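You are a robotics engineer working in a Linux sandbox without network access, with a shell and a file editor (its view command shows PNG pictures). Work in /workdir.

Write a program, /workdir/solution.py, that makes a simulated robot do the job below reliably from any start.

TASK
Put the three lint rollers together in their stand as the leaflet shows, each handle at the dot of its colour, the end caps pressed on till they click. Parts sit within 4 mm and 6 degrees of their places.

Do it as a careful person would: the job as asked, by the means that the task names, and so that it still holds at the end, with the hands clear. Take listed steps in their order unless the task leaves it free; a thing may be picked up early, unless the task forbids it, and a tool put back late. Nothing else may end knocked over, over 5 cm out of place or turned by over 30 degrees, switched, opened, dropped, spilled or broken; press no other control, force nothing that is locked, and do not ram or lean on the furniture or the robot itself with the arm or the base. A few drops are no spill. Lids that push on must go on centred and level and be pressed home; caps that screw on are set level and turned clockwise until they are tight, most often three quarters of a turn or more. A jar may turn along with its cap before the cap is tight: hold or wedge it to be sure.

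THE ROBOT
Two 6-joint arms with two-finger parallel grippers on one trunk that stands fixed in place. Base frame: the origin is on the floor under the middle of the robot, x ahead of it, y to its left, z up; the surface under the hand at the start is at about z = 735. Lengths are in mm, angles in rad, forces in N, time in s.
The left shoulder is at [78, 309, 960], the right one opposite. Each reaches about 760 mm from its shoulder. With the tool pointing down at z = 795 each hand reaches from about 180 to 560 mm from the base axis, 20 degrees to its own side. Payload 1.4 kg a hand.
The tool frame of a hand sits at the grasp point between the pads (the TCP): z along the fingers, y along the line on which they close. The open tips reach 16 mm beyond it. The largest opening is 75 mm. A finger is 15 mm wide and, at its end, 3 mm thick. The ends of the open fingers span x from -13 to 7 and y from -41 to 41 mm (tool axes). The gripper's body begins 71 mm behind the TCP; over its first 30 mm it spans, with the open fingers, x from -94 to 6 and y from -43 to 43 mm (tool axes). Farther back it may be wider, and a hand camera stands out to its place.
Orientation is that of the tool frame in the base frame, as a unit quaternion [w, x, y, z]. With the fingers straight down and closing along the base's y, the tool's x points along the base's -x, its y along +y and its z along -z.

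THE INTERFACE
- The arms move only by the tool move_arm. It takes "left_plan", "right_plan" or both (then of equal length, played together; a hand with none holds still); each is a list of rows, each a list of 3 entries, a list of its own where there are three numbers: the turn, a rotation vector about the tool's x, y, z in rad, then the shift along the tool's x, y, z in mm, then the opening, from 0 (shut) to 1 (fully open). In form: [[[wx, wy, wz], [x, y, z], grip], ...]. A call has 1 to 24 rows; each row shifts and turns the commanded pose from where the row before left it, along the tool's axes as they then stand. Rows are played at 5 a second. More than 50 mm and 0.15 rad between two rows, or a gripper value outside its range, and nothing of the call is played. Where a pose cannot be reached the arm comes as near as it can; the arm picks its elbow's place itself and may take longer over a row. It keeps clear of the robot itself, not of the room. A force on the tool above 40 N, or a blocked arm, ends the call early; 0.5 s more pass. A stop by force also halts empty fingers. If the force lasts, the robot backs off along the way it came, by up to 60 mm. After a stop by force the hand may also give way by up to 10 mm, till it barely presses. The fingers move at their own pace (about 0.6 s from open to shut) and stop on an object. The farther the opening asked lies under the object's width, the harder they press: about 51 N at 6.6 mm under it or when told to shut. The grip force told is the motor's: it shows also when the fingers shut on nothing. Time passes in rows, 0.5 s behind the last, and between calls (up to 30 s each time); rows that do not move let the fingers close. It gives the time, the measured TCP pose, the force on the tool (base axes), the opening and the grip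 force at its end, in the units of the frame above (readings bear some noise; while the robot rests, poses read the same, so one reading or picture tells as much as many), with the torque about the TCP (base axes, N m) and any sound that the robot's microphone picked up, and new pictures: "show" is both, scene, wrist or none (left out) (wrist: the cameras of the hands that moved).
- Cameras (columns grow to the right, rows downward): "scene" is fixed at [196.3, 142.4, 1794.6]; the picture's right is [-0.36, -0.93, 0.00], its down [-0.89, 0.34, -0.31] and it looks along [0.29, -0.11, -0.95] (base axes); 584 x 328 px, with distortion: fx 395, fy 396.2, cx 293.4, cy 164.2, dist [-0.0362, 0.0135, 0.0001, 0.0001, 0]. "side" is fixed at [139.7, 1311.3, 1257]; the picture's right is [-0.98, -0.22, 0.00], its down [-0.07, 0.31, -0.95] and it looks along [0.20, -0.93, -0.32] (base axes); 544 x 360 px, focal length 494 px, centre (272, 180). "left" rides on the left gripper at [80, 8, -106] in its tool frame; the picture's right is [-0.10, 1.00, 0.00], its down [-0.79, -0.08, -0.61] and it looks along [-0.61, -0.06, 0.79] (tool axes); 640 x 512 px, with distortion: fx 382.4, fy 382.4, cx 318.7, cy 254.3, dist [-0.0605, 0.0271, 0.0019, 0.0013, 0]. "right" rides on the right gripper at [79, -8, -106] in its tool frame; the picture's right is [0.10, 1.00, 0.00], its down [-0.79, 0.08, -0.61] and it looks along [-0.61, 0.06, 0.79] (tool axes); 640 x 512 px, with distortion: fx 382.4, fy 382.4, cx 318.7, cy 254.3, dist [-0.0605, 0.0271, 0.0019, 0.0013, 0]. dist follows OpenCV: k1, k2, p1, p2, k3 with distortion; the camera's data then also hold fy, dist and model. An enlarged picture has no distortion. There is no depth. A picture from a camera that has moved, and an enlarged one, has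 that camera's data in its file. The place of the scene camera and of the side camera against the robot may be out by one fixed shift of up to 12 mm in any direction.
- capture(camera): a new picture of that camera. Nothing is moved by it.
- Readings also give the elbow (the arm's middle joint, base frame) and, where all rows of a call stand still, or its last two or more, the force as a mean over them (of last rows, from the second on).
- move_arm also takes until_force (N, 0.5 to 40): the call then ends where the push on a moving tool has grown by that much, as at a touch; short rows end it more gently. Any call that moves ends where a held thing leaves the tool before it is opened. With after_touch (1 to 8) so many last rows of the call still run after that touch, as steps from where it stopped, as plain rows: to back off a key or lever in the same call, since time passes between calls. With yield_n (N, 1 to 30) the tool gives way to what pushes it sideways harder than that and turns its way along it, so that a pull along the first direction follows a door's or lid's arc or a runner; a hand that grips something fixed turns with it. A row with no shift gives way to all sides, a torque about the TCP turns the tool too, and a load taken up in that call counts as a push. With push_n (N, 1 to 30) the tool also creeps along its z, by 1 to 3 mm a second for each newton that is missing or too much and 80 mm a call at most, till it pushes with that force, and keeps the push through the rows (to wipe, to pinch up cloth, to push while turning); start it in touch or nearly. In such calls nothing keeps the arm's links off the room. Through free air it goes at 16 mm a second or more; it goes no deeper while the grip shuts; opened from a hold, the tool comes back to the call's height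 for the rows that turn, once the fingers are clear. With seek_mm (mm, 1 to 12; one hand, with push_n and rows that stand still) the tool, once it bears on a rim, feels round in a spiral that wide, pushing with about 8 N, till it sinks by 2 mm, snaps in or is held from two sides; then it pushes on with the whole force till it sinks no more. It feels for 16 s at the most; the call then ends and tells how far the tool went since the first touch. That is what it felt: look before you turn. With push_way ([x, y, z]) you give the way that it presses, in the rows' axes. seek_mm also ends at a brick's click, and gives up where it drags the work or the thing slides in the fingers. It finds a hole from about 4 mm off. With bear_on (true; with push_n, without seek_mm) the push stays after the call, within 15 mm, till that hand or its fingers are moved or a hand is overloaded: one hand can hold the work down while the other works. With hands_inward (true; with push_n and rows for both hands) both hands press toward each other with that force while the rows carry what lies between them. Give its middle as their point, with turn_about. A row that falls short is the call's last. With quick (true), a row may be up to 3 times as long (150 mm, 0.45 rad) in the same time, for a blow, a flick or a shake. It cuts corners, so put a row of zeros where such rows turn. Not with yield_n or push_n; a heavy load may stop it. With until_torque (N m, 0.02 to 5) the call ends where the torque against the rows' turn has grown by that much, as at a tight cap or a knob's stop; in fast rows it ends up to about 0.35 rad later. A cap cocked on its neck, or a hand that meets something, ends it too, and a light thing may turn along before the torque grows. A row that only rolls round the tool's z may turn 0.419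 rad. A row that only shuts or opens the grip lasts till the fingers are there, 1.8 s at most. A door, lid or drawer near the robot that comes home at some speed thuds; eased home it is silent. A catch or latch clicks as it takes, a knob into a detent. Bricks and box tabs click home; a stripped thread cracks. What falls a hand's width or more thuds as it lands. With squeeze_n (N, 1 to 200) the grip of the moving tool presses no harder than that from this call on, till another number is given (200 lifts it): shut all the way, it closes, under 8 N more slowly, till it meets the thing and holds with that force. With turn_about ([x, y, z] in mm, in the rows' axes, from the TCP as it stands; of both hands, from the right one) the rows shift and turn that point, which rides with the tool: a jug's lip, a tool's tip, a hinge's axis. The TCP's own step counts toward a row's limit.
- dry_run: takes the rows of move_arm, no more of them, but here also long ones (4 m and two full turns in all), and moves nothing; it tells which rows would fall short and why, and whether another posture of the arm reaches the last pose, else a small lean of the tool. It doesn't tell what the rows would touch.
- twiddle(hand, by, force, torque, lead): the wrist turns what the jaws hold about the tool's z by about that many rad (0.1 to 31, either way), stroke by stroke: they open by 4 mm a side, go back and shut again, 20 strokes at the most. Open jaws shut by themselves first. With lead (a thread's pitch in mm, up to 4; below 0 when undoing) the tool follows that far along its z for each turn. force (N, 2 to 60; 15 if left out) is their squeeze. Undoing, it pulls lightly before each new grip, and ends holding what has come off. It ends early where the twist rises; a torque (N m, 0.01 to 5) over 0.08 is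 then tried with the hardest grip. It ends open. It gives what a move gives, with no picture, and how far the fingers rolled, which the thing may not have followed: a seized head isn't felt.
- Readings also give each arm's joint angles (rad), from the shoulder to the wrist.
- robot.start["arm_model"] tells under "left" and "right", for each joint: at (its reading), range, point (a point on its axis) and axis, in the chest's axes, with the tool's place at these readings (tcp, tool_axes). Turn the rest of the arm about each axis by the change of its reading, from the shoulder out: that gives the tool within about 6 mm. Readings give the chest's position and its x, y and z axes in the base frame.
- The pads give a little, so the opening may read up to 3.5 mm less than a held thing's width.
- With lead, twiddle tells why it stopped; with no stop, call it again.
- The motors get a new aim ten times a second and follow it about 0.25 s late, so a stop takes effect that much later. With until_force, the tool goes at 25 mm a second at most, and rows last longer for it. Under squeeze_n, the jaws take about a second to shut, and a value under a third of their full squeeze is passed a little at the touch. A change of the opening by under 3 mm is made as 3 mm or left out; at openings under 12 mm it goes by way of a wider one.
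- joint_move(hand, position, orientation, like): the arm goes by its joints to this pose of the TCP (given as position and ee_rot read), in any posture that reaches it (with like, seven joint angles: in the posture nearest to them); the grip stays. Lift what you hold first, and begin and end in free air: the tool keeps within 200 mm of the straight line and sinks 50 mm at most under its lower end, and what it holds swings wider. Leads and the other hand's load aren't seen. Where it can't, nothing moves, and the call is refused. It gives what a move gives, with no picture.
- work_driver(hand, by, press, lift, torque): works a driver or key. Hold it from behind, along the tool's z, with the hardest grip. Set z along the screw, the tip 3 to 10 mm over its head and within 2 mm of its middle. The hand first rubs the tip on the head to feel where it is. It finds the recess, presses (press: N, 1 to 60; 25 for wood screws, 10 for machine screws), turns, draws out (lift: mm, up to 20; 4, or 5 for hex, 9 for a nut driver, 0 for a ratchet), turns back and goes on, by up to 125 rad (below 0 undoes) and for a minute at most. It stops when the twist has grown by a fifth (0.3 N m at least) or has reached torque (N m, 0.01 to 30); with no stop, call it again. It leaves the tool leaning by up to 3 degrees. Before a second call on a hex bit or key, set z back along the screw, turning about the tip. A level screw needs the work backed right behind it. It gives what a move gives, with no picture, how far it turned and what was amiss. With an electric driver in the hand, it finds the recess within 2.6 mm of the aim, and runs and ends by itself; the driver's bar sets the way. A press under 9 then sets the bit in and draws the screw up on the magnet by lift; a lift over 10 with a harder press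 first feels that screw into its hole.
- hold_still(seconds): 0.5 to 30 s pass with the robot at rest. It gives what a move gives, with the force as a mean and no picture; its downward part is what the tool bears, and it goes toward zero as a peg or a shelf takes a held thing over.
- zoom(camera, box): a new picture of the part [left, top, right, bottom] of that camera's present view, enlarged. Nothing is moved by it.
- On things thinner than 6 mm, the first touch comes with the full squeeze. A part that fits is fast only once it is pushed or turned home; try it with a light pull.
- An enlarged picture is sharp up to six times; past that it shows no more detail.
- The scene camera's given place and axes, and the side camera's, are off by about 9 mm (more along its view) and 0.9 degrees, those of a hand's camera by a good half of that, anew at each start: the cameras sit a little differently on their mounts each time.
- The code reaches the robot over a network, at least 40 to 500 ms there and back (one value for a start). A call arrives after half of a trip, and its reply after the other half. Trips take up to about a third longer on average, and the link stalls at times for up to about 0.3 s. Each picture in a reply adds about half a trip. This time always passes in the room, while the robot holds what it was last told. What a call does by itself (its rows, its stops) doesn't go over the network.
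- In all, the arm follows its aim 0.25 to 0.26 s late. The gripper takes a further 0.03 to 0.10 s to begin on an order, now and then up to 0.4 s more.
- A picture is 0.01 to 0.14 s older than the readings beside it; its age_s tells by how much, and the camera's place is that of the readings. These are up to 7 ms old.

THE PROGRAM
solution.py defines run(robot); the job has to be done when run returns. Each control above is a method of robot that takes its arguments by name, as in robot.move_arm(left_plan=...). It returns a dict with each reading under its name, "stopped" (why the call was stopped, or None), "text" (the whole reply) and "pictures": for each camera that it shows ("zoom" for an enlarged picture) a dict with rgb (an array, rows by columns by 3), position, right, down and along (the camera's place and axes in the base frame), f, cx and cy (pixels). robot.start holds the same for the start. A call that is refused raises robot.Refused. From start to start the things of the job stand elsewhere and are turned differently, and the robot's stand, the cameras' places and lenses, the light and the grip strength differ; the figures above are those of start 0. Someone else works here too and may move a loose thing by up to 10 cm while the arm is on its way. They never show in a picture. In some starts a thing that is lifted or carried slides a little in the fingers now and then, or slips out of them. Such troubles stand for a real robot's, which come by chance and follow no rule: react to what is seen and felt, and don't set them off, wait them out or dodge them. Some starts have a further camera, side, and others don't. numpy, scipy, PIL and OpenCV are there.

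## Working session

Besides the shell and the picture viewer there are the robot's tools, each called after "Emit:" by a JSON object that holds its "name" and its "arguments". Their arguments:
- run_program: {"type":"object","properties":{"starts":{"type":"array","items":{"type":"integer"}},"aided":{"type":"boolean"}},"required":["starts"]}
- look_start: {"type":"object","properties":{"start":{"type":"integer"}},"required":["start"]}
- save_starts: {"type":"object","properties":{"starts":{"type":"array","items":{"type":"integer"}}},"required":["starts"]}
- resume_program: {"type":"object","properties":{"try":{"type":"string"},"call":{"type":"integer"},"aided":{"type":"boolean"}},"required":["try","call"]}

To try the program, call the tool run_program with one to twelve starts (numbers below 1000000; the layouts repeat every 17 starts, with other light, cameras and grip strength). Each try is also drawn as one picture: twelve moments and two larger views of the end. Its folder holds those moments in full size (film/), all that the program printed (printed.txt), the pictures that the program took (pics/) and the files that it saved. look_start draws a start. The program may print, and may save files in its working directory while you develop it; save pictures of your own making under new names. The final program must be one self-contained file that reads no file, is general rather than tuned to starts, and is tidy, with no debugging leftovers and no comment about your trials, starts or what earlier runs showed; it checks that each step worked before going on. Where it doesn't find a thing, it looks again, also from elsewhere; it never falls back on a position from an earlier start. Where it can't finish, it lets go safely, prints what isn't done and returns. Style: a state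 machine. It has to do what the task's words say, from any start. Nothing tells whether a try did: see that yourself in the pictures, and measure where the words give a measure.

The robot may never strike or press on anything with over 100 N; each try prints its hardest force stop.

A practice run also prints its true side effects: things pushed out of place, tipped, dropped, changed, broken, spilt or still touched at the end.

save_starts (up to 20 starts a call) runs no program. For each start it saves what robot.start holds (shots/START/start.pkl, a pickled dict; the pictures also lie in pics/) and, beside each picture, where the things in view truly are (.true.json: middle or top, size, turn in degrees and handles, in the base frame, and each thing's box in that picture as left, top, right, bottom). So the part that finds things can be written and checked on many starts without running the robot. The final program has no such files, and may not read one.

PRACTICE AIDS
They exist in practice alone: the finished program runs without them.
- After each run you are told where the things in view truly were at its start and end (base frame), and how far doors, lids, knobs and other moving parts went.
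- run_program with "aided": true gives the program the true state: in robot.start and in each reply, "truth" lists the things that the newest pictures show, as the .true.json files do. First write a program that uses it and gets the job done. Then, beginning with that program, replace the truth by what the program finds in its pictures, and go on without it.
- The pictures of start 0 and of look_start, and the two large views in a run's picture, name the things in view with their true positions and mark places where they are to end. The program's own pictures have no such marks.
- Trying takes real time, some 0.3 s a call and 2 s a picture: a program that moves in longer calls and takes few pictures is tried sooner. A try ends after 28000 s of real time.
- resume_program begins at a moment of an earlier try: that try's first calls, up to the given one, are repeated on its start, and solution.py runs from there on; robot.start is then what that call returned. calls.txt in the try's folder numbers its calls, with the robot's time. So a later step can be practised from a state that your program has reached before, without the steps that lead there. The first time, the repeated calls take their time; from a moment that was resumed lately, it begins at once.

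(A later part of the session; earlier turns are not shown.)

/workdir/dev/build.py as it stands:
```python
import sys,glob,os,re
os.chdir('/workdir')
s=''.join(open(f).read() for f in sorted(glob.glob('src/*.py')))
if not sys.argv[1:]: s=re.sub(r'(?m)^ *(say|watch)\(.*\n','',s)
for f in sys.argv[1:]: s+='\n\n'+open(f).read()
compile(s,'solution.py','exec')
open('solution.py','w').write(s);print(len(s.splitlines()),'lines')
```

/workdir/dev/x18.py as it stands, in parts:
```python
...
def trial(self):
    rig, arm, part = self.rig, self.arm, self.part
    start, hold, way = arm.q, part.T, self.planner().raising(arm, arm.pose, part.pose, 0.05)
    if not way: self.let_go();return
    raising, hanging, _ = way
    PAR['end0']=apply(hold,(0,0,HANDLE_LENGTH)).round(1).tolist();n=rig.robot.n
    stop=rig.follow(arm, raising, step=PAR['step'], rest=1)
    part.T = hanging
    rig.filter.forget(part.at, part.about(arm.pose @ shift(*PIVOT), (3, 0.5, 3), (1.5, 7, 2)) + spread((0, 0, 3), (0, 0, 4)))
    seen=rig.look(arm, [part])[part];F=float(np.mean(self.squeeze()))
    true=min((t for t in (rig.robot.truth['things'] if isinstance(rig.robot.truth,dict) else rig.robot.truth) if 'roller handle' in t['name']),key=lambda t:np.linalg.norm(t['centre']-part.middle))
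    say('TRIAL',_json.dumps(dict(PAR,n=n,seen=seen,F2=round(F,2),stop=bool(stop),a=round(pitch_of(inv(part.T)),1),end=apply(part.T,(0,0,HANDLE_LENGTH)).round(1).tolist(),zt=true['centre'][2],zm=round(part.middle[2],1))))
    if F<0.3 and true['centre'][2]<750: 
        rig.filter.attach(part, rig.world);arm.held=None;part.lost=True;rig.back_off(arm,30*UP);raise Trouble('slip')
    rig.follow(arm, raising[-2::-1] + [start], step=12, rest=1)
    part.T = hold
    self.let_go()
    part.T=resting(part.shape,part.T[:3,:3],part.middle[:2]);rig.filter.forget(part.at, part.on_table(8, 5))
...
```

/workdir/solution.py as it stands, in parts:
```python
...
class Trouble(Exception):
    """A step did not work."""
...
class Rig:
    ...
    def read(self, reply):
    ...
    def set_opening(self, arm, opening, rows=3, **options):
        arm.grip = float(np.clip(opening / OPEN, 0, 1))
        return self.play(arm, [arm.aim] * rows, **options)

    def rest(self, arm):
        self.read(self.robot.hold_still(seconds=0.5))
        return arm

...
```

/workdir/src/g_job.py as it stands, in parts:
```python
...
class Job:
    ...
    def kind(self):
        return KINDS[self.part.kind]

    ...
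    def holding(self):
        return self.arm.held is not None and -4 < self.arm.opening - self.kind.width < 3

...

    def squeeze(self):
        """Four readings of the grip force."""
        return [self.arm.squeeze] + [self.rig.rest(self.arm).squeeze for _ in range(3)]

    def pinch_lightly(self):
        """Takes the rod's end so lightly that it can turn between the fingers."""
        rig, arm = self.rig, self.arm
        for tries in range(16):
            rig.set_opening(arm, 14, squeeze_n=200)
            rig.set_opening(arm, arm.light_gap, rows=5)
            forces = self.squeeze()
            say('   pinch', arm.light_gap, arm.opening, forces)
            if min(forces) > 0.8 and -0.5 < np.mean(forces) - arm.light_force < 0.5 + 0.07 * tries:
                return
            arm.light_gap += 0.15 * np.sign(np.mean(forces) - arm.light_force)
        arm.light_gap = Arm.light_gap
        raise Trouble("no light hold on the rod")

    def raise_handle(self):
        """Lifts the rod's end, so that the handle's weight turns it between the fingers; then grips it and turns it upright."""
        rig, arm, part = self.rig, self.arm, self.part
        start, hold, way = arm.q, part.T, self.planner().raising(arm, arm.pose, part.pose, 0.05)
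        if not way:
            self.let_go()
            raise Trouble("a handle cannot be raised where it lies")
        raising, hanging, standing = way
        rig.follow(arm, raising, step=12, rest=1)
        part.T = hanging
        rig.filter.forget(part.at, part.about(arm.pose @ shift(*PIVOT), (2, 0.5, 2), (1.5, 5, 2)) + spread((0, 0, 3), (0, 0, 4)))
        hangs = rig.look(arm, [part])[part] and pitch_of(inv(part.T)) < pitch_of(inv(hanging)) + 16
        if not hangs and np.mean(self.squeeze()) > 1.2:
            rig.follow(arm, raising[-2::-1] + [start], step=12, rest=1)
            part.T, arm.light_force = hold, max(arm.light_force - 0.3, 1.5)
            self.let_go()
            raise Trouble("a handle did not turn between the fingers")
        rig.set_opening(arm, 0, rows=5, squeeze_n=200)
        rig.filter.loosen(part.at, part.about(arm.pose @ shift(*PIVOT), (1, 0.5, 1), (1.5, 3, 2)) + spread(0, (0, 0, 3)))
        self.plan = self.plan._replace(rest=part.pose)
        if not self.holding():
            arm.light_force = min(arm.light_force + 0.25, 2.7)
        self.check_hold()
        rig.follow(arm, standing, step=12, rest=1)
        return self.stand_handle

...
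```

```bash
cd /workdir && python3 - <<'E'
import glob,json,numpy as np
R=[json.loads(l[6:]) for f in sorted(glob.glob('runs/055*/dev.txt')) for l in open(f) if l.startswith('TRIAL')]
a=np.array([d['a'] for d in R]);print(len(R),np.percentile(a,[0,5,50,95,99,100]),'unseen',sum(not d['seen'] for d in R))
print('F2 min',np.sort([d['F2'] for d in R])[:10], 'end z',np.sort([d['end'][2] for d in R])[:8])
E
grep -h -B12 "TROUBLE a handle is not where" runs/055*/dev.txt | cut -c1-170 | head -70; sed -n 78,110p src/d_model.py; grep -n "def holding" -A22 src/g_job.py
```

```text
188 [39.8   41.2   43.3   45.4   50.737 58.4  ] unseen 1
F2 min [0.05 0.28 0.45 0.5  0.55 0.62 0.62 0.62 0.65 0.65] end z [-0.9 -0.6 -0.   0.1  0.5  0.5  1.   1. ]
   pinch 7.60 7.70 [2.2, 1.8, 1.8, 1.4]
     v241 handle1 True [89 0.91 u0.63 s10] [-0.2  9.1 -1.7  4.  -0.3 11.6]
TRIAL {"drag": 0, "depth": 5.5, "deep": 0, "step": 12, "last": 0, "lean": 0, "pitch": 0, "F": 1.8, "gap": 7.6, "o": 7.7, "tries": 1, "end0": [-8.6, 0.0, 12.6], "n": 239, 
#247 t384.9 FETCH handle2 l [532. 522. 809.] p14 o 23.80 g 0.10 F [ 3.3  0.8 -0.7] 
     v250 handle2 True [145 0.79 u0.37 s2] [154 0.84 u0.47 s0] [ 1.4  0.4  0.3 -0.1 -0.3  0. ]
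     v250 handle0 True [168 0.97 u0.91 s1] [-0.2 -0.1  0.  -0.   0.1 -0. ]
     v250 handle1 True [183 0.94 u0.83 s2] [ 6.5  0.1  0.5 -0.2 -4.6  0. ]
     v253 fingers True [70 0.97 u0.93 s1] [-0.   0.   0.1  0.   0.1 -0.1]
     v253 handle2 True [70 0.81 u0.54 s0] [-0.2 -0.   0.2 -0.  -0.1 -0. ]
     v255 handle2 True [70 0.68 u0.39 s3] [73 0.71 u0.40 s3] [-0.4 -0.2  0.2  0.   0.2 -0. ]
   settle True 2 [ 0.3 -0.9  4.4] -> [-0.1 -1.4 -0.3]
     v259 handle2 False [56 0.59 u0.20 s16] [57 0.60 u0.20 s16] [ 1.  -0.  -1.2 -0.1  0.2  0. ]
!!!! TROUBLE a handle is not where it was
--
   settle True 3 [-1.1 -0.8  3.1] -> [ 0.2 -1.2 -0. ]
     v324 handle1 True [71 0.81 u0.46 s9] [ 1.  -0.  -0.5  0.2  0.2  0. ]
   pinch 7.60 7.70 [1.4, 1.7, 1.7, 1.4]
     v331 handle1 True [97 0.97 u0.85 s3] [ 0.5  1.8 -1.   1.6 -0.3  5.6]
TRIAL {"drag": 0, "depth": 5.5, "deep": 0, "step": 12, "last": 0, "lean": 0, "pitch": 0, "F": 1.55, "gap": 7.6, "o": 7.7, "tries": 1, "end0": [-5.9, 0.0, 11.6], "n": 329,
#337 t532.4 FETCH handle2 l [531. 514. 811.] p14 o 23.80 g 0.00 F [5.8 2.1 0.2] 
     v340 handle2 True [141 0.77 u0.37 s7] [143 0.79 u0.38 s0] [-1.2 -0.1  1.3  0.2 -0.3 -0. ]
     v340 handle0 True [164 0.97 u0.93 s0] [-0.1  0.  -0.2  0.   0.   0. ]
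     v340 handle1 True [180 0.90 u0.68 s1] [ 6.2  0.2 -0.7 -0.1 -2.   0. ]
     v343 fingers True [69 0.96 u0.88 s1] [-0.   0.   0.  -0.   0.1 -0.1]
     v343 handle2 True [57 0.64 u0.17 s1] [65 0.72 u0.26 s0] [ 1.7 -0.2  1.7  0.1 -0.8 -0. ]
     v345 handle2 False [46 0.47 u0.18 s13] [46 0.47 u0.18 s13] [-1.2  0.1 -1.8  0.1  0.5  0. ]
!!!! TROUBLE a handle is not where it was
--
   pinch 7.60 7.70 [2.2, 2.0, 1.8, 1.9]
     v683 handle1 True [81 0.95 u0.70 s9] [ 0.1 42.9  4.6 16.6 -0.3  1.2]
TRIAL {"drag": 0, "depth": 5.5, "deep": 0, "step": 12, "last": 0, "lean": 0, "pitch": 0, "F": 1.98, "gap": 7.6, "o": 7.7, "tries": 2, "end0": [-5.1, -0.0, 14.5], "n": 681
#689 t1100.9 FETCH handle2 l [514. 521. 811.] p13 o 23.80 g 0.00 F [-2.8 -1.1 -0.2] 
     v692 handle2 True [141 0.75 u0.37 s0] [139 0.74 u0.32 s0] [ 0.4  0.4  0.3 -0.   0.   0. ]
     v692 handle0 True [165 0.97 u0.89 s1] [ 0.1 -0.1 -0.3 -0.1 -0.  -0. ]
     v692 handle1 True [179 0.90 u0.73 s2] [ 2.7  0.   0.5 -0.3 -1.1  0. ]
     v695 fingers True [70 0.97 u0.92 s1] [-0.1 -0.   0.   0.   0.1 -0. ]
     v695 handle2 True [82 0.91 u0.80 s5] [-1.1  0.1  0.1  0.  -0.2 -0.1]
     v697 handle2 True [76 0.83 u0.57 s1] [-0.5 -0.1  0.1  0.  -0.1 -0. ]
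   settle True 2 [-3.4  0.6  1.7] -> [-0.1  0.4 -0.3]
     v701 handle2 False [51 0.57 u0.18 s14] [52 0.58 u0.18 s14] [ 1.1 -0.1 -0.3  0.1  0.4 -0. ]
!!!! TROUBLE a handle is not where it was
--
     v30 handle0 True [104 0.98 u0.86 s1] [0.1 0.3 0.1 0.1 0.1 0. ]
     v30 handle1 True [56 0.88 u0.69 s0] [-0.   0.1 -0.  -0.   0.   0. ]
     v30 handle2 True [146 0.99 u0.95 s1] [-0.1 -0.1  0.   0.   0.1 -0. ]
     v30 spool2 True [68 0.94 u0.86 s1] [-0.1 -0.  -0.1 -0.1  0.1 -1.7]
     v30 refill0 True [137 0.84 u0.65 s1] [ 0.4  0.1 -0.1 -0.1 -0.1  1. ]
     v30 cap2 True [71 0.91 u0.78 s1] [ 0.1 -0.1  0.1 -0.1  0.  -3.1]
#30 t40.9 FETCH handle0 l [453. 183. 950.] p19 o 75.00 g 0.00 F [0.1 0.8 0.4] 
     v33 handle0 True [175 0.95 u0.78 s0] [ 1.8  0.5  0.6 -0.1 -0.   0.2]
     v33 handle1 True [146 0.95 u0.93 s3] [-0.1 -0.2 -0.3 -0.   0.3 -0.1]
     v33 handle2 True [186 0.98 u0.95 s2] [-0.2  0.4 -0.3  0.  -0.1 -0. ]
     v36 fingers True [72 1.00 u1.00 s2] [-0.1  0.   0.1  0.   0.2  0. ]
     v36 handle0 False [18 0.21 u0.00 s2] [18 0.21 u0.00 s1] [-2.1 -2.1 -2.6  0.5 -0.1 -0.1]
!!!! TROUBLE a handle is not where it was
    LOW = np.array([-2.58, -1.535, 0.4, -1.535, 0.035, -2.059])
    HIGH = np.array([3.02, 2.059, 3.054, 1.535, 3.106, 2.059])
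    REST = np.array([0, 0, 90, 90, 90, 0]) * DEG
    AXES = np.eye(3)[[2, 1, 1, 1, 0, 2]]
    LINKS = np.array([(20, 0, 0), (0, 0, 264), (245, 0, 60), (0, 0, -74), (0, 0, 0), (-44, 0, -166.3)])
    LEADS = np.outer((1, -1), (0.27, 0.9, 0.55, 0.3, 0.35, 0.35)) * DEG
    light_gap, light_force = 7.7, 2.0    # the opening to ask for, and the grip force, at which the fingers barely hold a rod
    STIFFNESS = np.array([80, 80, 80, 12.5, 12.5, 12.5]) * 1000    # N mm per rad
    # Errors of each joint: jitter, offset, gain, backlash and sag; then of each link's length.
    ERRORS = np.r_[np.array([[0.04] * 6, [2, 2, 2, 3.5, 3, 3.5], [0.6] * 6, [0.12] * 6, [0.5] * 6]).ravel() * DEG,
                   [1.0] * 6]

    def __init__(self, name, side):
        self.mount = shift(60, 300 * side, 960)
        super().__init__(np.eye(4), Frame(self.mount))
        self.name, self.side, self.signs = name, side, np.array([-side, 1, 1, 1, side, side], float)
        self.errors, self.play, self.q = np.zeros(36), np.zeros(6), None
        self.way = np.ones(6)
        self.leads = self.LEADS.copy()
        self.aim = self.bracket = self.camera = self.held = self.home = None
        self.calibrated = False
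        self.grip, self.opening = 1.0, OPEN

    def chain(self, q, stretch=np.zeros(6)):
        """The frames of the six joints and the tool, against the arm's base."""
        frames, T = [], np.eye(4)
        for axis, angle, link, extra in zip(self.AXES, (q - self.REST) * self.signs, self.LINKS, stretch):
            frames.append(T @ pose(rot(axis * angle)))
            T = frames[-1] @ shift(*(link + extra * unit(link)))
        return np.array(frames), T @ pose(DOWN)

    def nominal(self, q):
        return self.mount @ self.chain(q)[1]
71:    def holding(self):
72-        return self.arm.held is not None and -4 < self.arm.opening - self.kind.width < 3
73-
74-    def check_hold(self):
75-        if not self.holding():
76-            raise Trouble(f"the {self.part.kind} has slipped out of the fingers")
77-
78-    def look(self, others=()):
79-        """Follows these things and the held part in a picture from the hand."""
80-        rig, arm, part = self.rig, self.arm, self.part
81-        self.check_hold()
82-        view = rig.capture(arm)
83-        seen = [rig.see(view, arm.camera, other) for other in others]
84-        if rig.see(view, arm.camera, part) is False and not self.find_in_hand(view, range(-40, 41, 10)):
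85-            raise Trouble(f"the {part.kind} is not seen in the fingers")
86-        return seen
87-
88-    def find_in_hand(self, view, angles):
89-        """Finds a part that has turned or slid between the fingers."""
90-        rig, arm, part = self.rig, self.arm, self.part
91-        before, fits = part.T, []
92-        pivot = shift(*apply(before, apply(inv(before), PIVOT) * UP))
93-        for angle in angles:
```

```bash
cd /workdir && cp -r src tmp/bak9 && grep -n "KINDS\|Kind" -A1 src/f_plan.py | head -30; sed -n 1,30p src/f_plan.py; sed -n 1,70p src/g_job.py
```

```text
9:Kind = collections.namedtuple("Kind", "pinches width squeeze mouth bevel seat tilts")
10:KINDS = {"handle": Kind([(140, 28), (155, 20), (110, 20)], 8, 200, STAND_TOP, 4, 8, (0,)),
11:         "spool": Kind([(54, 50), (68, 38)], 23, 22, HANDLE_LENGTH, 1, COLLAR_TOP, (0, 10, 18)),
12:         "refill": Kind([(48, 62), (63, 51)], 38, 12, COLLAR_TOP + SPOOL_HEIGHT, 1, COLLAR_TOP + FLANGE_TOP, (0, 10, 18)),
13:         "cap": Kind([(8.5, 56), (8.5, 47)], 36, 42, HANDLE_LENGTH, 1, COLLAR_TOP + SPOOL_HEIGHT, (0, 40, 94, 98))}
14-ROD_END = HANDLE_LENGTH - 5.5    # where a lying handle is pinched to raise it
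--
43:        self.rig, self.part, self.kind, self.place = rig, part, KINDS[part.kind], place
44-        self.cloud = rig.obstacles(part)


# ---------------------------------------------------------------- planning

# pinches: where on its axis the part is taken and how far the fingers are opened for that, then the same where room is short;
# width: how thick it is there; mouth and seat: the heights at which its underside meets its support and comes to rest,
# over the stand's foot or the handle's; bevel: the depth of the lead-in;
# tilts: by how many degrees it may lean when it is let go on the table, so that it falls onto its foot (a cap: or its edge).
Kind = collections.namedtuple("Kind", "pinches width squeeze mouth bevel seat tilts")
KINDS = {"handle": Kind([(140, 28), (155, 20), (110, 20)], 8, 200, STAND_TOP, 4, 8, (0,)),
         "spool": Kind([(54, 50), (68, 38)], 23, 22, HANDLE_LENGTH, 1, COLLAR_TOP, (0, 10, 18)),
         "refill": Kind([(48, 62), (63, 51)], 38, 12, COLLAR_TOP + SPOOL_HEIGHT, 1, COLLAR_TOP + FLANGE_TOP, (0, 10, 18)),
         "cap": Kind([(8.5, 56), (8.5, 47)], 36, 42, HANDLE_LENGTH, 1, COLLAR_TOP + SPOOL_HEIGHT, (0, 40, 94, 98))}
ROD_END = HANDLE_LENGTH - 5.5    # where a lying handle is pinched to raise it
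# Points of the tool: where the pads take a thing, where they take a low one, and where a loosely held rod turns.
PAD, TIP, PIVOT = (-3, 0, 2), (0, 0, 11), (6, 0, 11)

# hold and opening: the tool's pose on the part, and how wide it comes; rest: where it is put on the table, if not straight on the stand.
Plan = collections.namedtuple("Plan", "merit arm hold opening rest", defaults=(None, None, OPEN, None))
NO_PLAN = Plan(-np.inf)


def best(options):
    """The option whose first entry, its merit, is the highest."""
    return max(options, key=lambda option: option[0], default=NO_PLAN)


def turned(part, T, angle):
    """The pose T turned about the vertical through the part's middle."""
    middle = apply(T, part.shape.centre)


# ---------------------------------------------------------------- the job

class Job:
    """The state machine. Each state is a method that returns the next one; a Trouble leads to recover."""

    PATIENCE = 10    # failures after which a part is given up

    def __init__(self, robot):
        self.rig = Rig(robot)
        self.stand, self.leaflet = self.rig.parts[:2]
        self.rollers = [[], [], []]
        self.arm, self.part, self.socket, self.plan = self.rig.arms[0], None, None, NO_PLAN
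        self.turn = None
        self.clicked = False
        self.troubles = self.attempts = 0

    def run(self, state):
        while state:
            try:
                state = state()
            except (Trouble, self.rig.robot.Refused) as trouble:
                print("Trouble:", trouble)
                self.troubles += 1
                state = self.recover if self.troubles < 45 else self.give_up

    # ---- what is known

    @property
    def kind(self):
        return KINDS[self.part.kind]

    def planner(self):
        return Planner(self.rig, self.part, self.place)

    def loose(self, kind):
        return [part for part in self.rig.parts if part.kind == kind and not any(part in roller for roller in self.rollers)]

    def socket_of(self, handle):
        """The socket whose dot has the handle's colour."""
        handles = [part for part in self.rig.parts if part.kind == "handle" and part.tints is not None]
        tints = np.array([part.tints.mean(0) for part in handles])
        orders = itertools.permutations(range(3), len(handles))
        return min(orders, key=lambda order: np.abs(tints - self.stand.tints[list(order)]).sum())[handles.index(handle)]

    def place(self, height):
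        """The upright pose of the present part at this height over its support's foot."""
        T = self.stand.pose @ shift(SOCKET_XS[self.socket], SOCKET_Y, height)
        if self.part.kind != "handle":
            T[:3, 3] = apply(self.rollers[self.socket][0].pose, (0, 0, height))
        return T

    def height(self):
        """How high the part's underside is over its support's foot."""
        return (self.part.pose - self.place(0))[2, 3]

    def built(self):
        return [self.stand] + sum(self.rollers, [])

    def mount(self, part, doubt=0):
        """Takes the part to sit in its place on the present roller."""
        seat = KINDS[part.kind].seat
        if part.kind == "handle":
            part.parent, part.T = self.stand, shift(SOCKET_XS[self.socket], SOCKET_Y, seat)
        else:
            part.parent, part.T = self.rollers[self.socket][0], shift(z=seat)
        part.lost = False
        self.rig.filter.forget(part.at, part.slack() + doubt)
```

```bash
cd /workdir && sed -n 94,197p src/g_job.py; sed -n 309,620p src/g_job.py
```

```text
            part.T = pivot @ pose(rot([0, angle * DEG, 0])) @ inv(pivot) @ before
            doubt = part.about(arm.pose @ pivot, (4, 0.7, 4), (2, 5, 2)) + spread((0, 0, 8), (0, 0, 10))
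            fits.append(Fit(view, rig.visible(view, arm.camera, part), inv(arm.camera.pose) @ part.pose, doubt))
        fit = max(fits, key=lambda fit: fit.good * (fit.count * fit.share - 0.3 * fit.surprise))
        part.T = arm.camera.T @ fit.T if fit.good else before
        if fit.good:
            rig.filter.forget(part.at, fit.cov)
            rig.take_in(arm.camera, part, fit)
        return fit.good

    def let_go(self):
        """Opens the fingers and draws them back."""
        rig, arm, part = self.rig, self.arm, self.part
        rig.set_opening(arm, self.kind.width + 16)
        rig.filter.attach(part, rig.world)
        arm.held = None
        rig.back_off(arm, -60 * arm.pose[:3, 2])

    # ---- states: finding and choosing

    def survey(self):
        """Takes stock from above, with the arms out of the way."""
        rig = self.rig
        for arm in rig.arms:
            rig.park(arm)
        view = rig.overview(box(np.arange(*AREA[0], 20), np.arange(*AREA[1], 20), (TABLE, TABLE + 80)))
        for part in rig.parts:
            if not part.lost and part.parent is rig.world and part is not self.leaflet:
                part.lost = rig.see(view, rig.scene, part) is False
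        for part in rig.parts:
            if part.lost:
                rig.find(rig.whole_scene() if part is self.leaflet else view, rig.scene, part)
        if not any(arm.calibrated for arm in rig.arms):
            rig.see_slab(rig.whole_scene())
        rig.note_clutter(view)
        return self.choose

    def search(self):
        """Looks for what is not seen from above with the cameras of the hands, for the stand before all else."""
        rig = self.rig
        wanted = [self.stand] if self.stand.lost else [part for part in rig.parts[2:] if part.lost and not part.sought]
        spots = box((300, 450, 600), (-200, 0, 200, 380, 530), [TABLE])
        for spot in sorted(spots, key=lambda spot: np.linalg.norm(spot - wanted[0].middle)):
            self.arm = arm = rig.arms[int(spot[1] < 0)]
            if not (arm.calibrated or self.stand.lost):
                return self.calibrate
            rig.park(rig.other(arm))
            arm.grip = 1.0
            if rig.vantage(arm, spot, 380, (0, 20, -20)[int(wanted[0].failures / 2) % 3]):
                view = rig.capture(arm)
                for part in wanted:
                    if part.lost:
                        rig.find(view, arm.camera, part)
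                if not any(part.lost for part in wanted):
                    return self.choose
        for part in wanted:
            part.sought, part.failures = part.lost, part.failures + 2 * part.lost
        return self.survey if self.stand.failures < self.PATIENCE else self.give_up

    def choose(self):
        """Picks the next part in the leaflet's order, and plans how to move it."""
        rig = self.rig
        if self.arm.held:
            return self.bring if self.attempts < 2 and self.plan.rest is None and not self.stand.lost else self.put_back
        if self.stand.lost or any(part.lost and not part.sought for part in rig.parts[2:]):
            return self.search
        for step, kind in enumerate(STEPS):
            parts = [part for part in self.loose(kind) if part.failures < self.PATIENCE]
            sockets = [socket for socket, roller in enumerate(self.rollers) if len(roller) == step]
            if parts and sockets:
                break
        else:
            return self.inspect
        if self.part not in parts or self.plan.rest is None or self.part.lost:
            self.part = min(parts, key=lambda part: (part.lost, part.failures, np.linalg.norm(part.middle - self.stand.middle)))
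        if self.part.lost:
            self.part.sought = False
            return self.search
        self.socket = self.socket_of(self.part) if kind == "handle" else sockets[0]
        self.plan = self.planner().plan()
        if self.plan.merit == -np.inf:
            raise Trouble(f"there is no way to take a {kind}")
        self.arm = self.plan.arm
        rig.park(rig.other(self.arm))
        return self.fetch if self.arm.calibrated else self.calibrate

    def calibrate(self):
        """Learns the errors of the arm and its camera from the fingers and the stand."""
        rig, arm, seen = self.rig, self.arm, 0
        rig.park(rig.other(arm))
        arm.grip = 1.0
        for distance, turn in ((420, 0), (340, 15), (340, -15), (480, 10), (380, -25)):
            if rig.vantage(arm, self.stand.middle, distance, turn) and rig.look(arm, [self.stand], fingers=True)[self.stand]:
                rig.look(arm, rig.parts[2:])
                seen += 1
            if seen == 2:
                arm.calibrated = True
                return self.choose
        self.stand.lost = True
        raise Trouble("the hand's camera does not find the stand")

    # ---- states: taking

    def fetch(self):
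    # ---- states: putting

    def set_down(self):
        """Carries the part to its place on the table, where it can be taken anew."""
        self.rig.travel(self.arm, self.arm.reach(shift(z=30) @ self.plan.rest @ inv(self.part.T)))
        self.part.failures += 0.5
        if self.part.kind == "handle" and self.plan.rest[2, 2] > 0.9:
            return self.stand_handle
        self.look()
        return self.release

    def release(self):
        """Lowers the part onto the table, lets go, and sees how it has come to rest."""
        rig, arm, part, rest = self.rig, self.arm, self.part, self.plan.rest
        self.check_hold()
        rig.slide(arm, shift(z=-1.5) @ rest @ inv(part.T), step=5)
        watch(rig, part.middle, 3)
        self.let_go()
        axis = UP * np.round(rest[2, 2]) if abs(rest[2, 2]) > 0.5 else rest[:3, 2] * (1, 1, abs(rest[2, 2]) < 0.12)
        part.T = resting(part.shape, turn_onto(part.pose[:3, 2], axis) @ part.pose[:3, :3], part.middle[:2])
        rig.filter.forget(part.at, part.on_table(2 + 25 * angle_between(rest[:3, 2], axis), 3))
        if rig.look(arm, [part])[part] is False:
            part.lost = True
            raise Trouble(f"the {part.kind} is not where it was put")
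        return self.choose

    def put_back(self):
        """Gets rid of a part that cannot be fitted as it is held."""
        planner, grasps = self.planner(), [Plan(np.inf, self.arm, inv(self.part.T))]
        plans = (plan for tilt in (*self.kind.tilts, 180) for plan in planner.carries(grasps, tilt) if plan.merit > -np.inf)
        self.plan = next(plans, NO_PLAN)
        if self.plan.rest is None:
            raise Trouble(f"there is no place to put the {self.part.kind} down")
        return self.set_down

    def tool_for(self, height):
        """The tool's pose that holds the part upright at this height over its support's foot."""
        return turned(self.part, self.place(height), self.turn * DEG) @ inv(self.part.T)

    def bring(self):
        """Carries the part to above its support, and sees that the stand is still there."""
        rig, arm, kind = self.rig, self.arm, self.kind
        merit, self.turn = self.planner().put_on(arm, inv(self.part.T))
        if merit == -np.inf:
            return self.put_back
        stops = [self.tool_for(kind.mouth + 32)]
        if self.part.kind == "handle":
            tool = self.tool_for(kind.mouth + 55)
            back = max(0, 3.2 * np.arccos(-tool[2, 2]) / DEG - 45) * unit(tool[:3, 0] * (1, 1, 0))
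            stops[:0] = [T for T in (shift(*share * back) @ tool for share in (1, 0.7, 0.4)) if rig.suits(arm, T, 20)][:1]
        for tool in stops:
            rig.travel(arm, arm.reach(tool))
            seen = self.look(self.built())
            if seen.count(False) > seen.count(True):
                self.stand.lost = True
                raise Trouble("the stand is not where it was")
        return self.insert

    def insert(self):
        """Lines the part up and feeds it on. Where it meets a rim instead, that tells its height, and it is tried again."""
        rig, arm, part, kind = self.rig, self.arm, self.part, self.kind
        roller = self.rollers[self.socket]
        for aside in ((0, 0), (0, 0), (1.8, 0), (-1.8, 0), (0, 1.5), (0, -1.5), (3.5, 0), (-3.5, 0)):
            aside = shift(*aside @ unit(arm.pose[:3, :2].T * (1, 1, 0)))
            rig.slide(arm, self.tool_for(kind.mouth + 17))
            self.look(self.built())
            foot, drift = part.T[:3, 3], arm.levers(part.T[:3, 3])[:, 1]
            rig.slide(arm, shift(*(9 * drift / drift[2])) @ aside @ self.tool_for(kind.mouth - 1), step=4)
            self.look(self.built())
            target = (aside @ self.place(kind.mouth - kind.bevel))[:3, 3]
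            within = 0.5 + 0.1 * kind.bevel
            settled = rig.settle(arm, foot, target, (within, within, 1), along_shoulder=True)
            if settled:
                watch(rig, part.pose[:3, 3], 6)
                rig.nudge(arm, np.eye(6)[1] * (kind.mouth - 11 - self.height()) / drift[2])
                watch(rig, part.pose[:3, 3], 6)
            if not roller and 1.5 < kind.mouth - self.height() < 6:
                rig.push_down(arm, foot, 10)
                watch(rig, part.pose[:3, 3], 6)
            if self.height() < kind.mouth - 4 - kind.bevel / 2 and np.linalg.norm((part.pose - self.place(0))[:2, 3]) < 8:
                return self.press if part.kind == "cap" else self.seat
            if roller and self.height() < kind.mouth + 6 and settled:
                self.look(other for other in self.built() if other not in roller)
                touching = shift(z=kind.mouth - self.height()) @ part.pose
                rig.filter.observe(roller[0], part, inv(roller[0].pose) @ touching, np.diag([0, 0, 5, 0, 0, 0]))
                watch(rig, part.pose[:3, 3], 6)
                self.mount(roller[0])
            if not settled:
                rig.travel(arm, arm.reach(self.tool_for(kind.mouth + 20)))
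        self.attempts += 1
        raise Trouble(f"the {part.kind} does not go on")

    def press(self):
        """Presses the cap down, harder each time, till it clicks."""
        rig, arm = self.rig, self.arm
        for force in (10, 15, 19, 23, 26, 29, 32, 34):
            rig.sounds.clear()
            rig.push_down(arm, self.part.T[:3, 3], force)
            say('   push', force, rig.sounds)
            watch(rig, self.part.pose[:3, 3], 6)
            if rig.sounds[-1:] == ["snap"]:
                self.clicked = True
                return self.seat
            if not self.holding() or abs(self.height() - self.kind.seat - 2) > 7:
                break
        raise Trouble("the cap does not click")

    def seat(self):
        """Lowers the part home and lets go."""
        rig, arm, part = self.rig, self.arm, self.part
        if part.kind != "cap":
            home = self.place(self.kind.seat - 5)
            home[:2, 3] = apply(self.stand.pose, (SOCKET_XS[self.socket], SOCKET_Y, 0))[:2]
            rig.slide(arm, turned(part, home, self.turn * DEG) @ inv(part.T), step=6)
        watch(rig, part.pose[:3, 3] + 40 * UP, 6)
        self.let_go()
        return self.check

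    # ---- states: checking

    def sits(self, part):
        """Whether the hand's camera sees the part at its height on the present roller, or at least nothing against that."""
        rig, arm, verdicts = self.rig, self.arm, []
        self.mount(part, spread((0.5, 0.5, 5), 1))
        for distance, turn in ((300, 0), (260, 20), (260, -20)):
            if rig.vantage(arm, self.stand.middle + 70 * UP, distance, turn):
                verdicts.append(rig.look(arm, [other for other in self.built() if other is not part] + [part])[part])
                if verdicts[-1]:
                    say('   sits', part.T[2, 3] - KINDS[part.kind].seat)
                    return abs(part.T[2, 3] - KINDS[part.kind].seat) < 4
        return False not in verdicts

    def check(self):
        """Makes sure that the part has come to rest in its place."""
        rig, part, roller = self.rig, self.part, self.rollers[self.socket]
        if roller:
            self.mount(roller[0])
        sits = self.sits(part)
        if sits and (part.kind != "cap" or (self.clicked and rig.sounds[-1:] != ["pop"])):
            self.mount(part)
            roller.append(part)
            return self.choose
        rig.filter.attach(part, rig.world)
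        part.lost, part.failures = not sits, part.failures + 1
        return self.choose if sits else self.survey

    def inspect(self):
        """Looks once more at the top part of each roller, and takes up the work again where one is amiss."""
        for self.socket, roller in enumerate(self.rollers):
            if roller and not self.sits(roller[-1]):
                part = roller.pop()
                self.rig.filter.attach(part, self.rig.world)
                part.lost, part.failures = True, part.failures + 1
                return self.survey
        return self.finish

    def recover(self):
        """Gets the hand clear after a step that failed."""
        rig, arm, part = self.rig, self.arm, self.part
        if part is None:
            return self.survey
        part.failures += 1
        self.attempts += 1
        over = arm.held and self.socket is not None and np.linalg.norm((part.pose - self.place(0))[:2, 3]) < 25
        if self.holding():
            rig.back_off(arm, UP * (max(0, self.kind.mouth + 25 - self.height()) if over else 25))
            return self.survey
        if arm.held:
            rig.filter.attach(part, rig.world)
            arm.held, part.lost = None, True
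        elif arm.opening < self.kind.width + 9 and arm.pose[2, 3] < TABLE + 200:
            rig.set_opening(arm, self.kind.width + 12)
        rig.back_off(arm, -50 * arm.pose[:3, 2])
        return self.check if over else self.survey

    def give_up(self):
        """Puts down what is held, as well as it can."""
        with contextlib.suppress(Trouble, self.rig.robot.Refused):
            if self.holding() and self.put_back() == self.set_down:
                state = self.set_down
                while self.arm.held:
                    state = state()
        return self.finish

    def finish(self):
        """Takes the hands clear and tells what is left to do."""
        for arm in self.rig.arms:
            with contextlib.suppress(Trouble, self.rig.robot.Refused):
                self.rig.park(arm)
        missing = [f"{kind} of roller {k + 1}" for k, roller in enumerate(self.rollers) for kind in STEPS[len(roller):]]
        print("Not done: " + ", ".join(missing) if missing else "All three rollers are together in their stand.")


def run(robot):
    job = Job(robot)
    job.run(job.survey)
```

```bash
cd /workdir && python3 - <<'E'
import re
p='src/g_job.py';s=open(p).read()
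a=s.index('    def squeeze(self):');b=s.index('    def raise_handle(self):')
s=s[:a]+'''    def squeeze(self):
        """The grip force, as the mean of four readings."""
        return np.mean([self.arm.squeeze] + [self.rig.rest(self.arm).squeeze for _ in range(3)])

    def pinch_lightly(self):
        """Takes the rod's end so lightly that it can turn between the fingers; the force settles as the pinch is repeated."""
        rig, arm, gap = self.rig, self.arm, self.kind.width - 0.4
        for tries in range(1, 31):
            rig.set_opening(arm, self.kind.width + 6, squeeze_n=200)
            rig.set_opening(arm, gap, rows=5)
            force = self.squeeze()
            say('   pinch', gap, arm.opening, force)
            if 0.75 < force < 2.1 and arm.opening < gap + 0.45:
                return
            if tries % 5 == 0:
                gap += 0.06 * np.sign(force - 1.5)
        raise Trouble("no light hold on the rod")

'''+s[b:]
s=s.replace("if not hangs and np.mean(self.squeeze()) > 1.2:","if not hangs and self.squeeze() > 0.4:")
s=s.replace("            part.T, arm.light_force = hold, max(arm.light_force - 0.3, 1.5)\n","            part.T = hold\n")
s=s.replace("""        if not self.holding():
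            arm.light_force = min(arm.light_force + 0.25, 2.7)
""","")
open(p,'w').write(s)
p='src/d_model.py';s=open(p).read()
s=re.sub(r"    light_gap, light_force = .*\n","",s)
open(p,'w').write(s)
E
grep -n "light_\|squeeze()" src/*.py; python3 dev/build.py; diff tmp/solution_049.py solution.py; python3 -m pyflakes solution.py 2>/dev/null | head
```

```text
src/g_job.py:248:            force = self.squeeze()
src/g_job.py:268:        if not hangs and self.squeeze() > 0.4:
1870 lines
566d565
<     light_gap, light_force = 7.7, 2.0    # the opening to ask for, and the grip force, at which the fingers barely hold a rod
1619,1620c1618,1619
<         """Four readings of the grip force."""
<         return [self.arm.squeeze] + [self.rig.rest(self.arm).squeeze for _ in range(3)]
---
>         """The grip force, as the mean of four readings."""
>         return np.mean([self.arm.squeeze] + [self.rig.rest(self.arm).squeeze for _ in range(3)])
1623,1629c1622,1628
<         """Takes the rod's end so lightly that it can turn between the fingers."""
<         rig, arm = self.rig, self.arm
<         for tries in range(16):
<             rig.set_opening(arm, 14, squeeze_n=200)
<             rig.set_opening(arm, arm.light_gap, rows=5)
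<             forces = self.squeeze()
<             if min(forces) > 0.8 and -0.5 < np.mean(forces) - arm.light_force < 0.5 + 0.07 * tries:
---
>         """Takes the rod's end so lightly that it can turn between the fingers; the force settles as the pinch is repeated."""
>         rig, arm, gap = self.rig, self.arm, self.kind.width - 0.4
>         for tries in range(1, 31):
>             rig.set_opening(arm, self.kind.width + 6, squeeze_n=200)
>             rig.set_opening(arm, gap, rows=5)
>             force = self.squeeze()
>             if 0.75 < force < 2.1 and arm.opening < gap + 0.45:
1631,1632c1630,1631
<             arm.light_gap += 0.15 * np.sign(np.mean(forces) - arm.light_force)
<         arm.light_gap = Arm.light_gap
---
>             if tries % 5 == 0:
>                 gap += 0.06 * np.sign(force - 1.5)
1647c1646
<         if not hangs and np.mean(self.squeeze()) > 1.2:
---
>         if not hangs and self.squeeze() > 0.4:
1649c1648
<             part.T, arm.light_force = hold, max(arm.light_force - 0.3, 1.5)
---
>             part.T = hold
1655,1656d1653
<         if not self.holding():
<             arm.light_force = min(arm.light_force + 0.25, 2.7)
```

```bash
cd /workdir && cp solution.py tmp/solution_056.py && python3 dev/build.py dev/log.py
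```

```text
2040 lines
```

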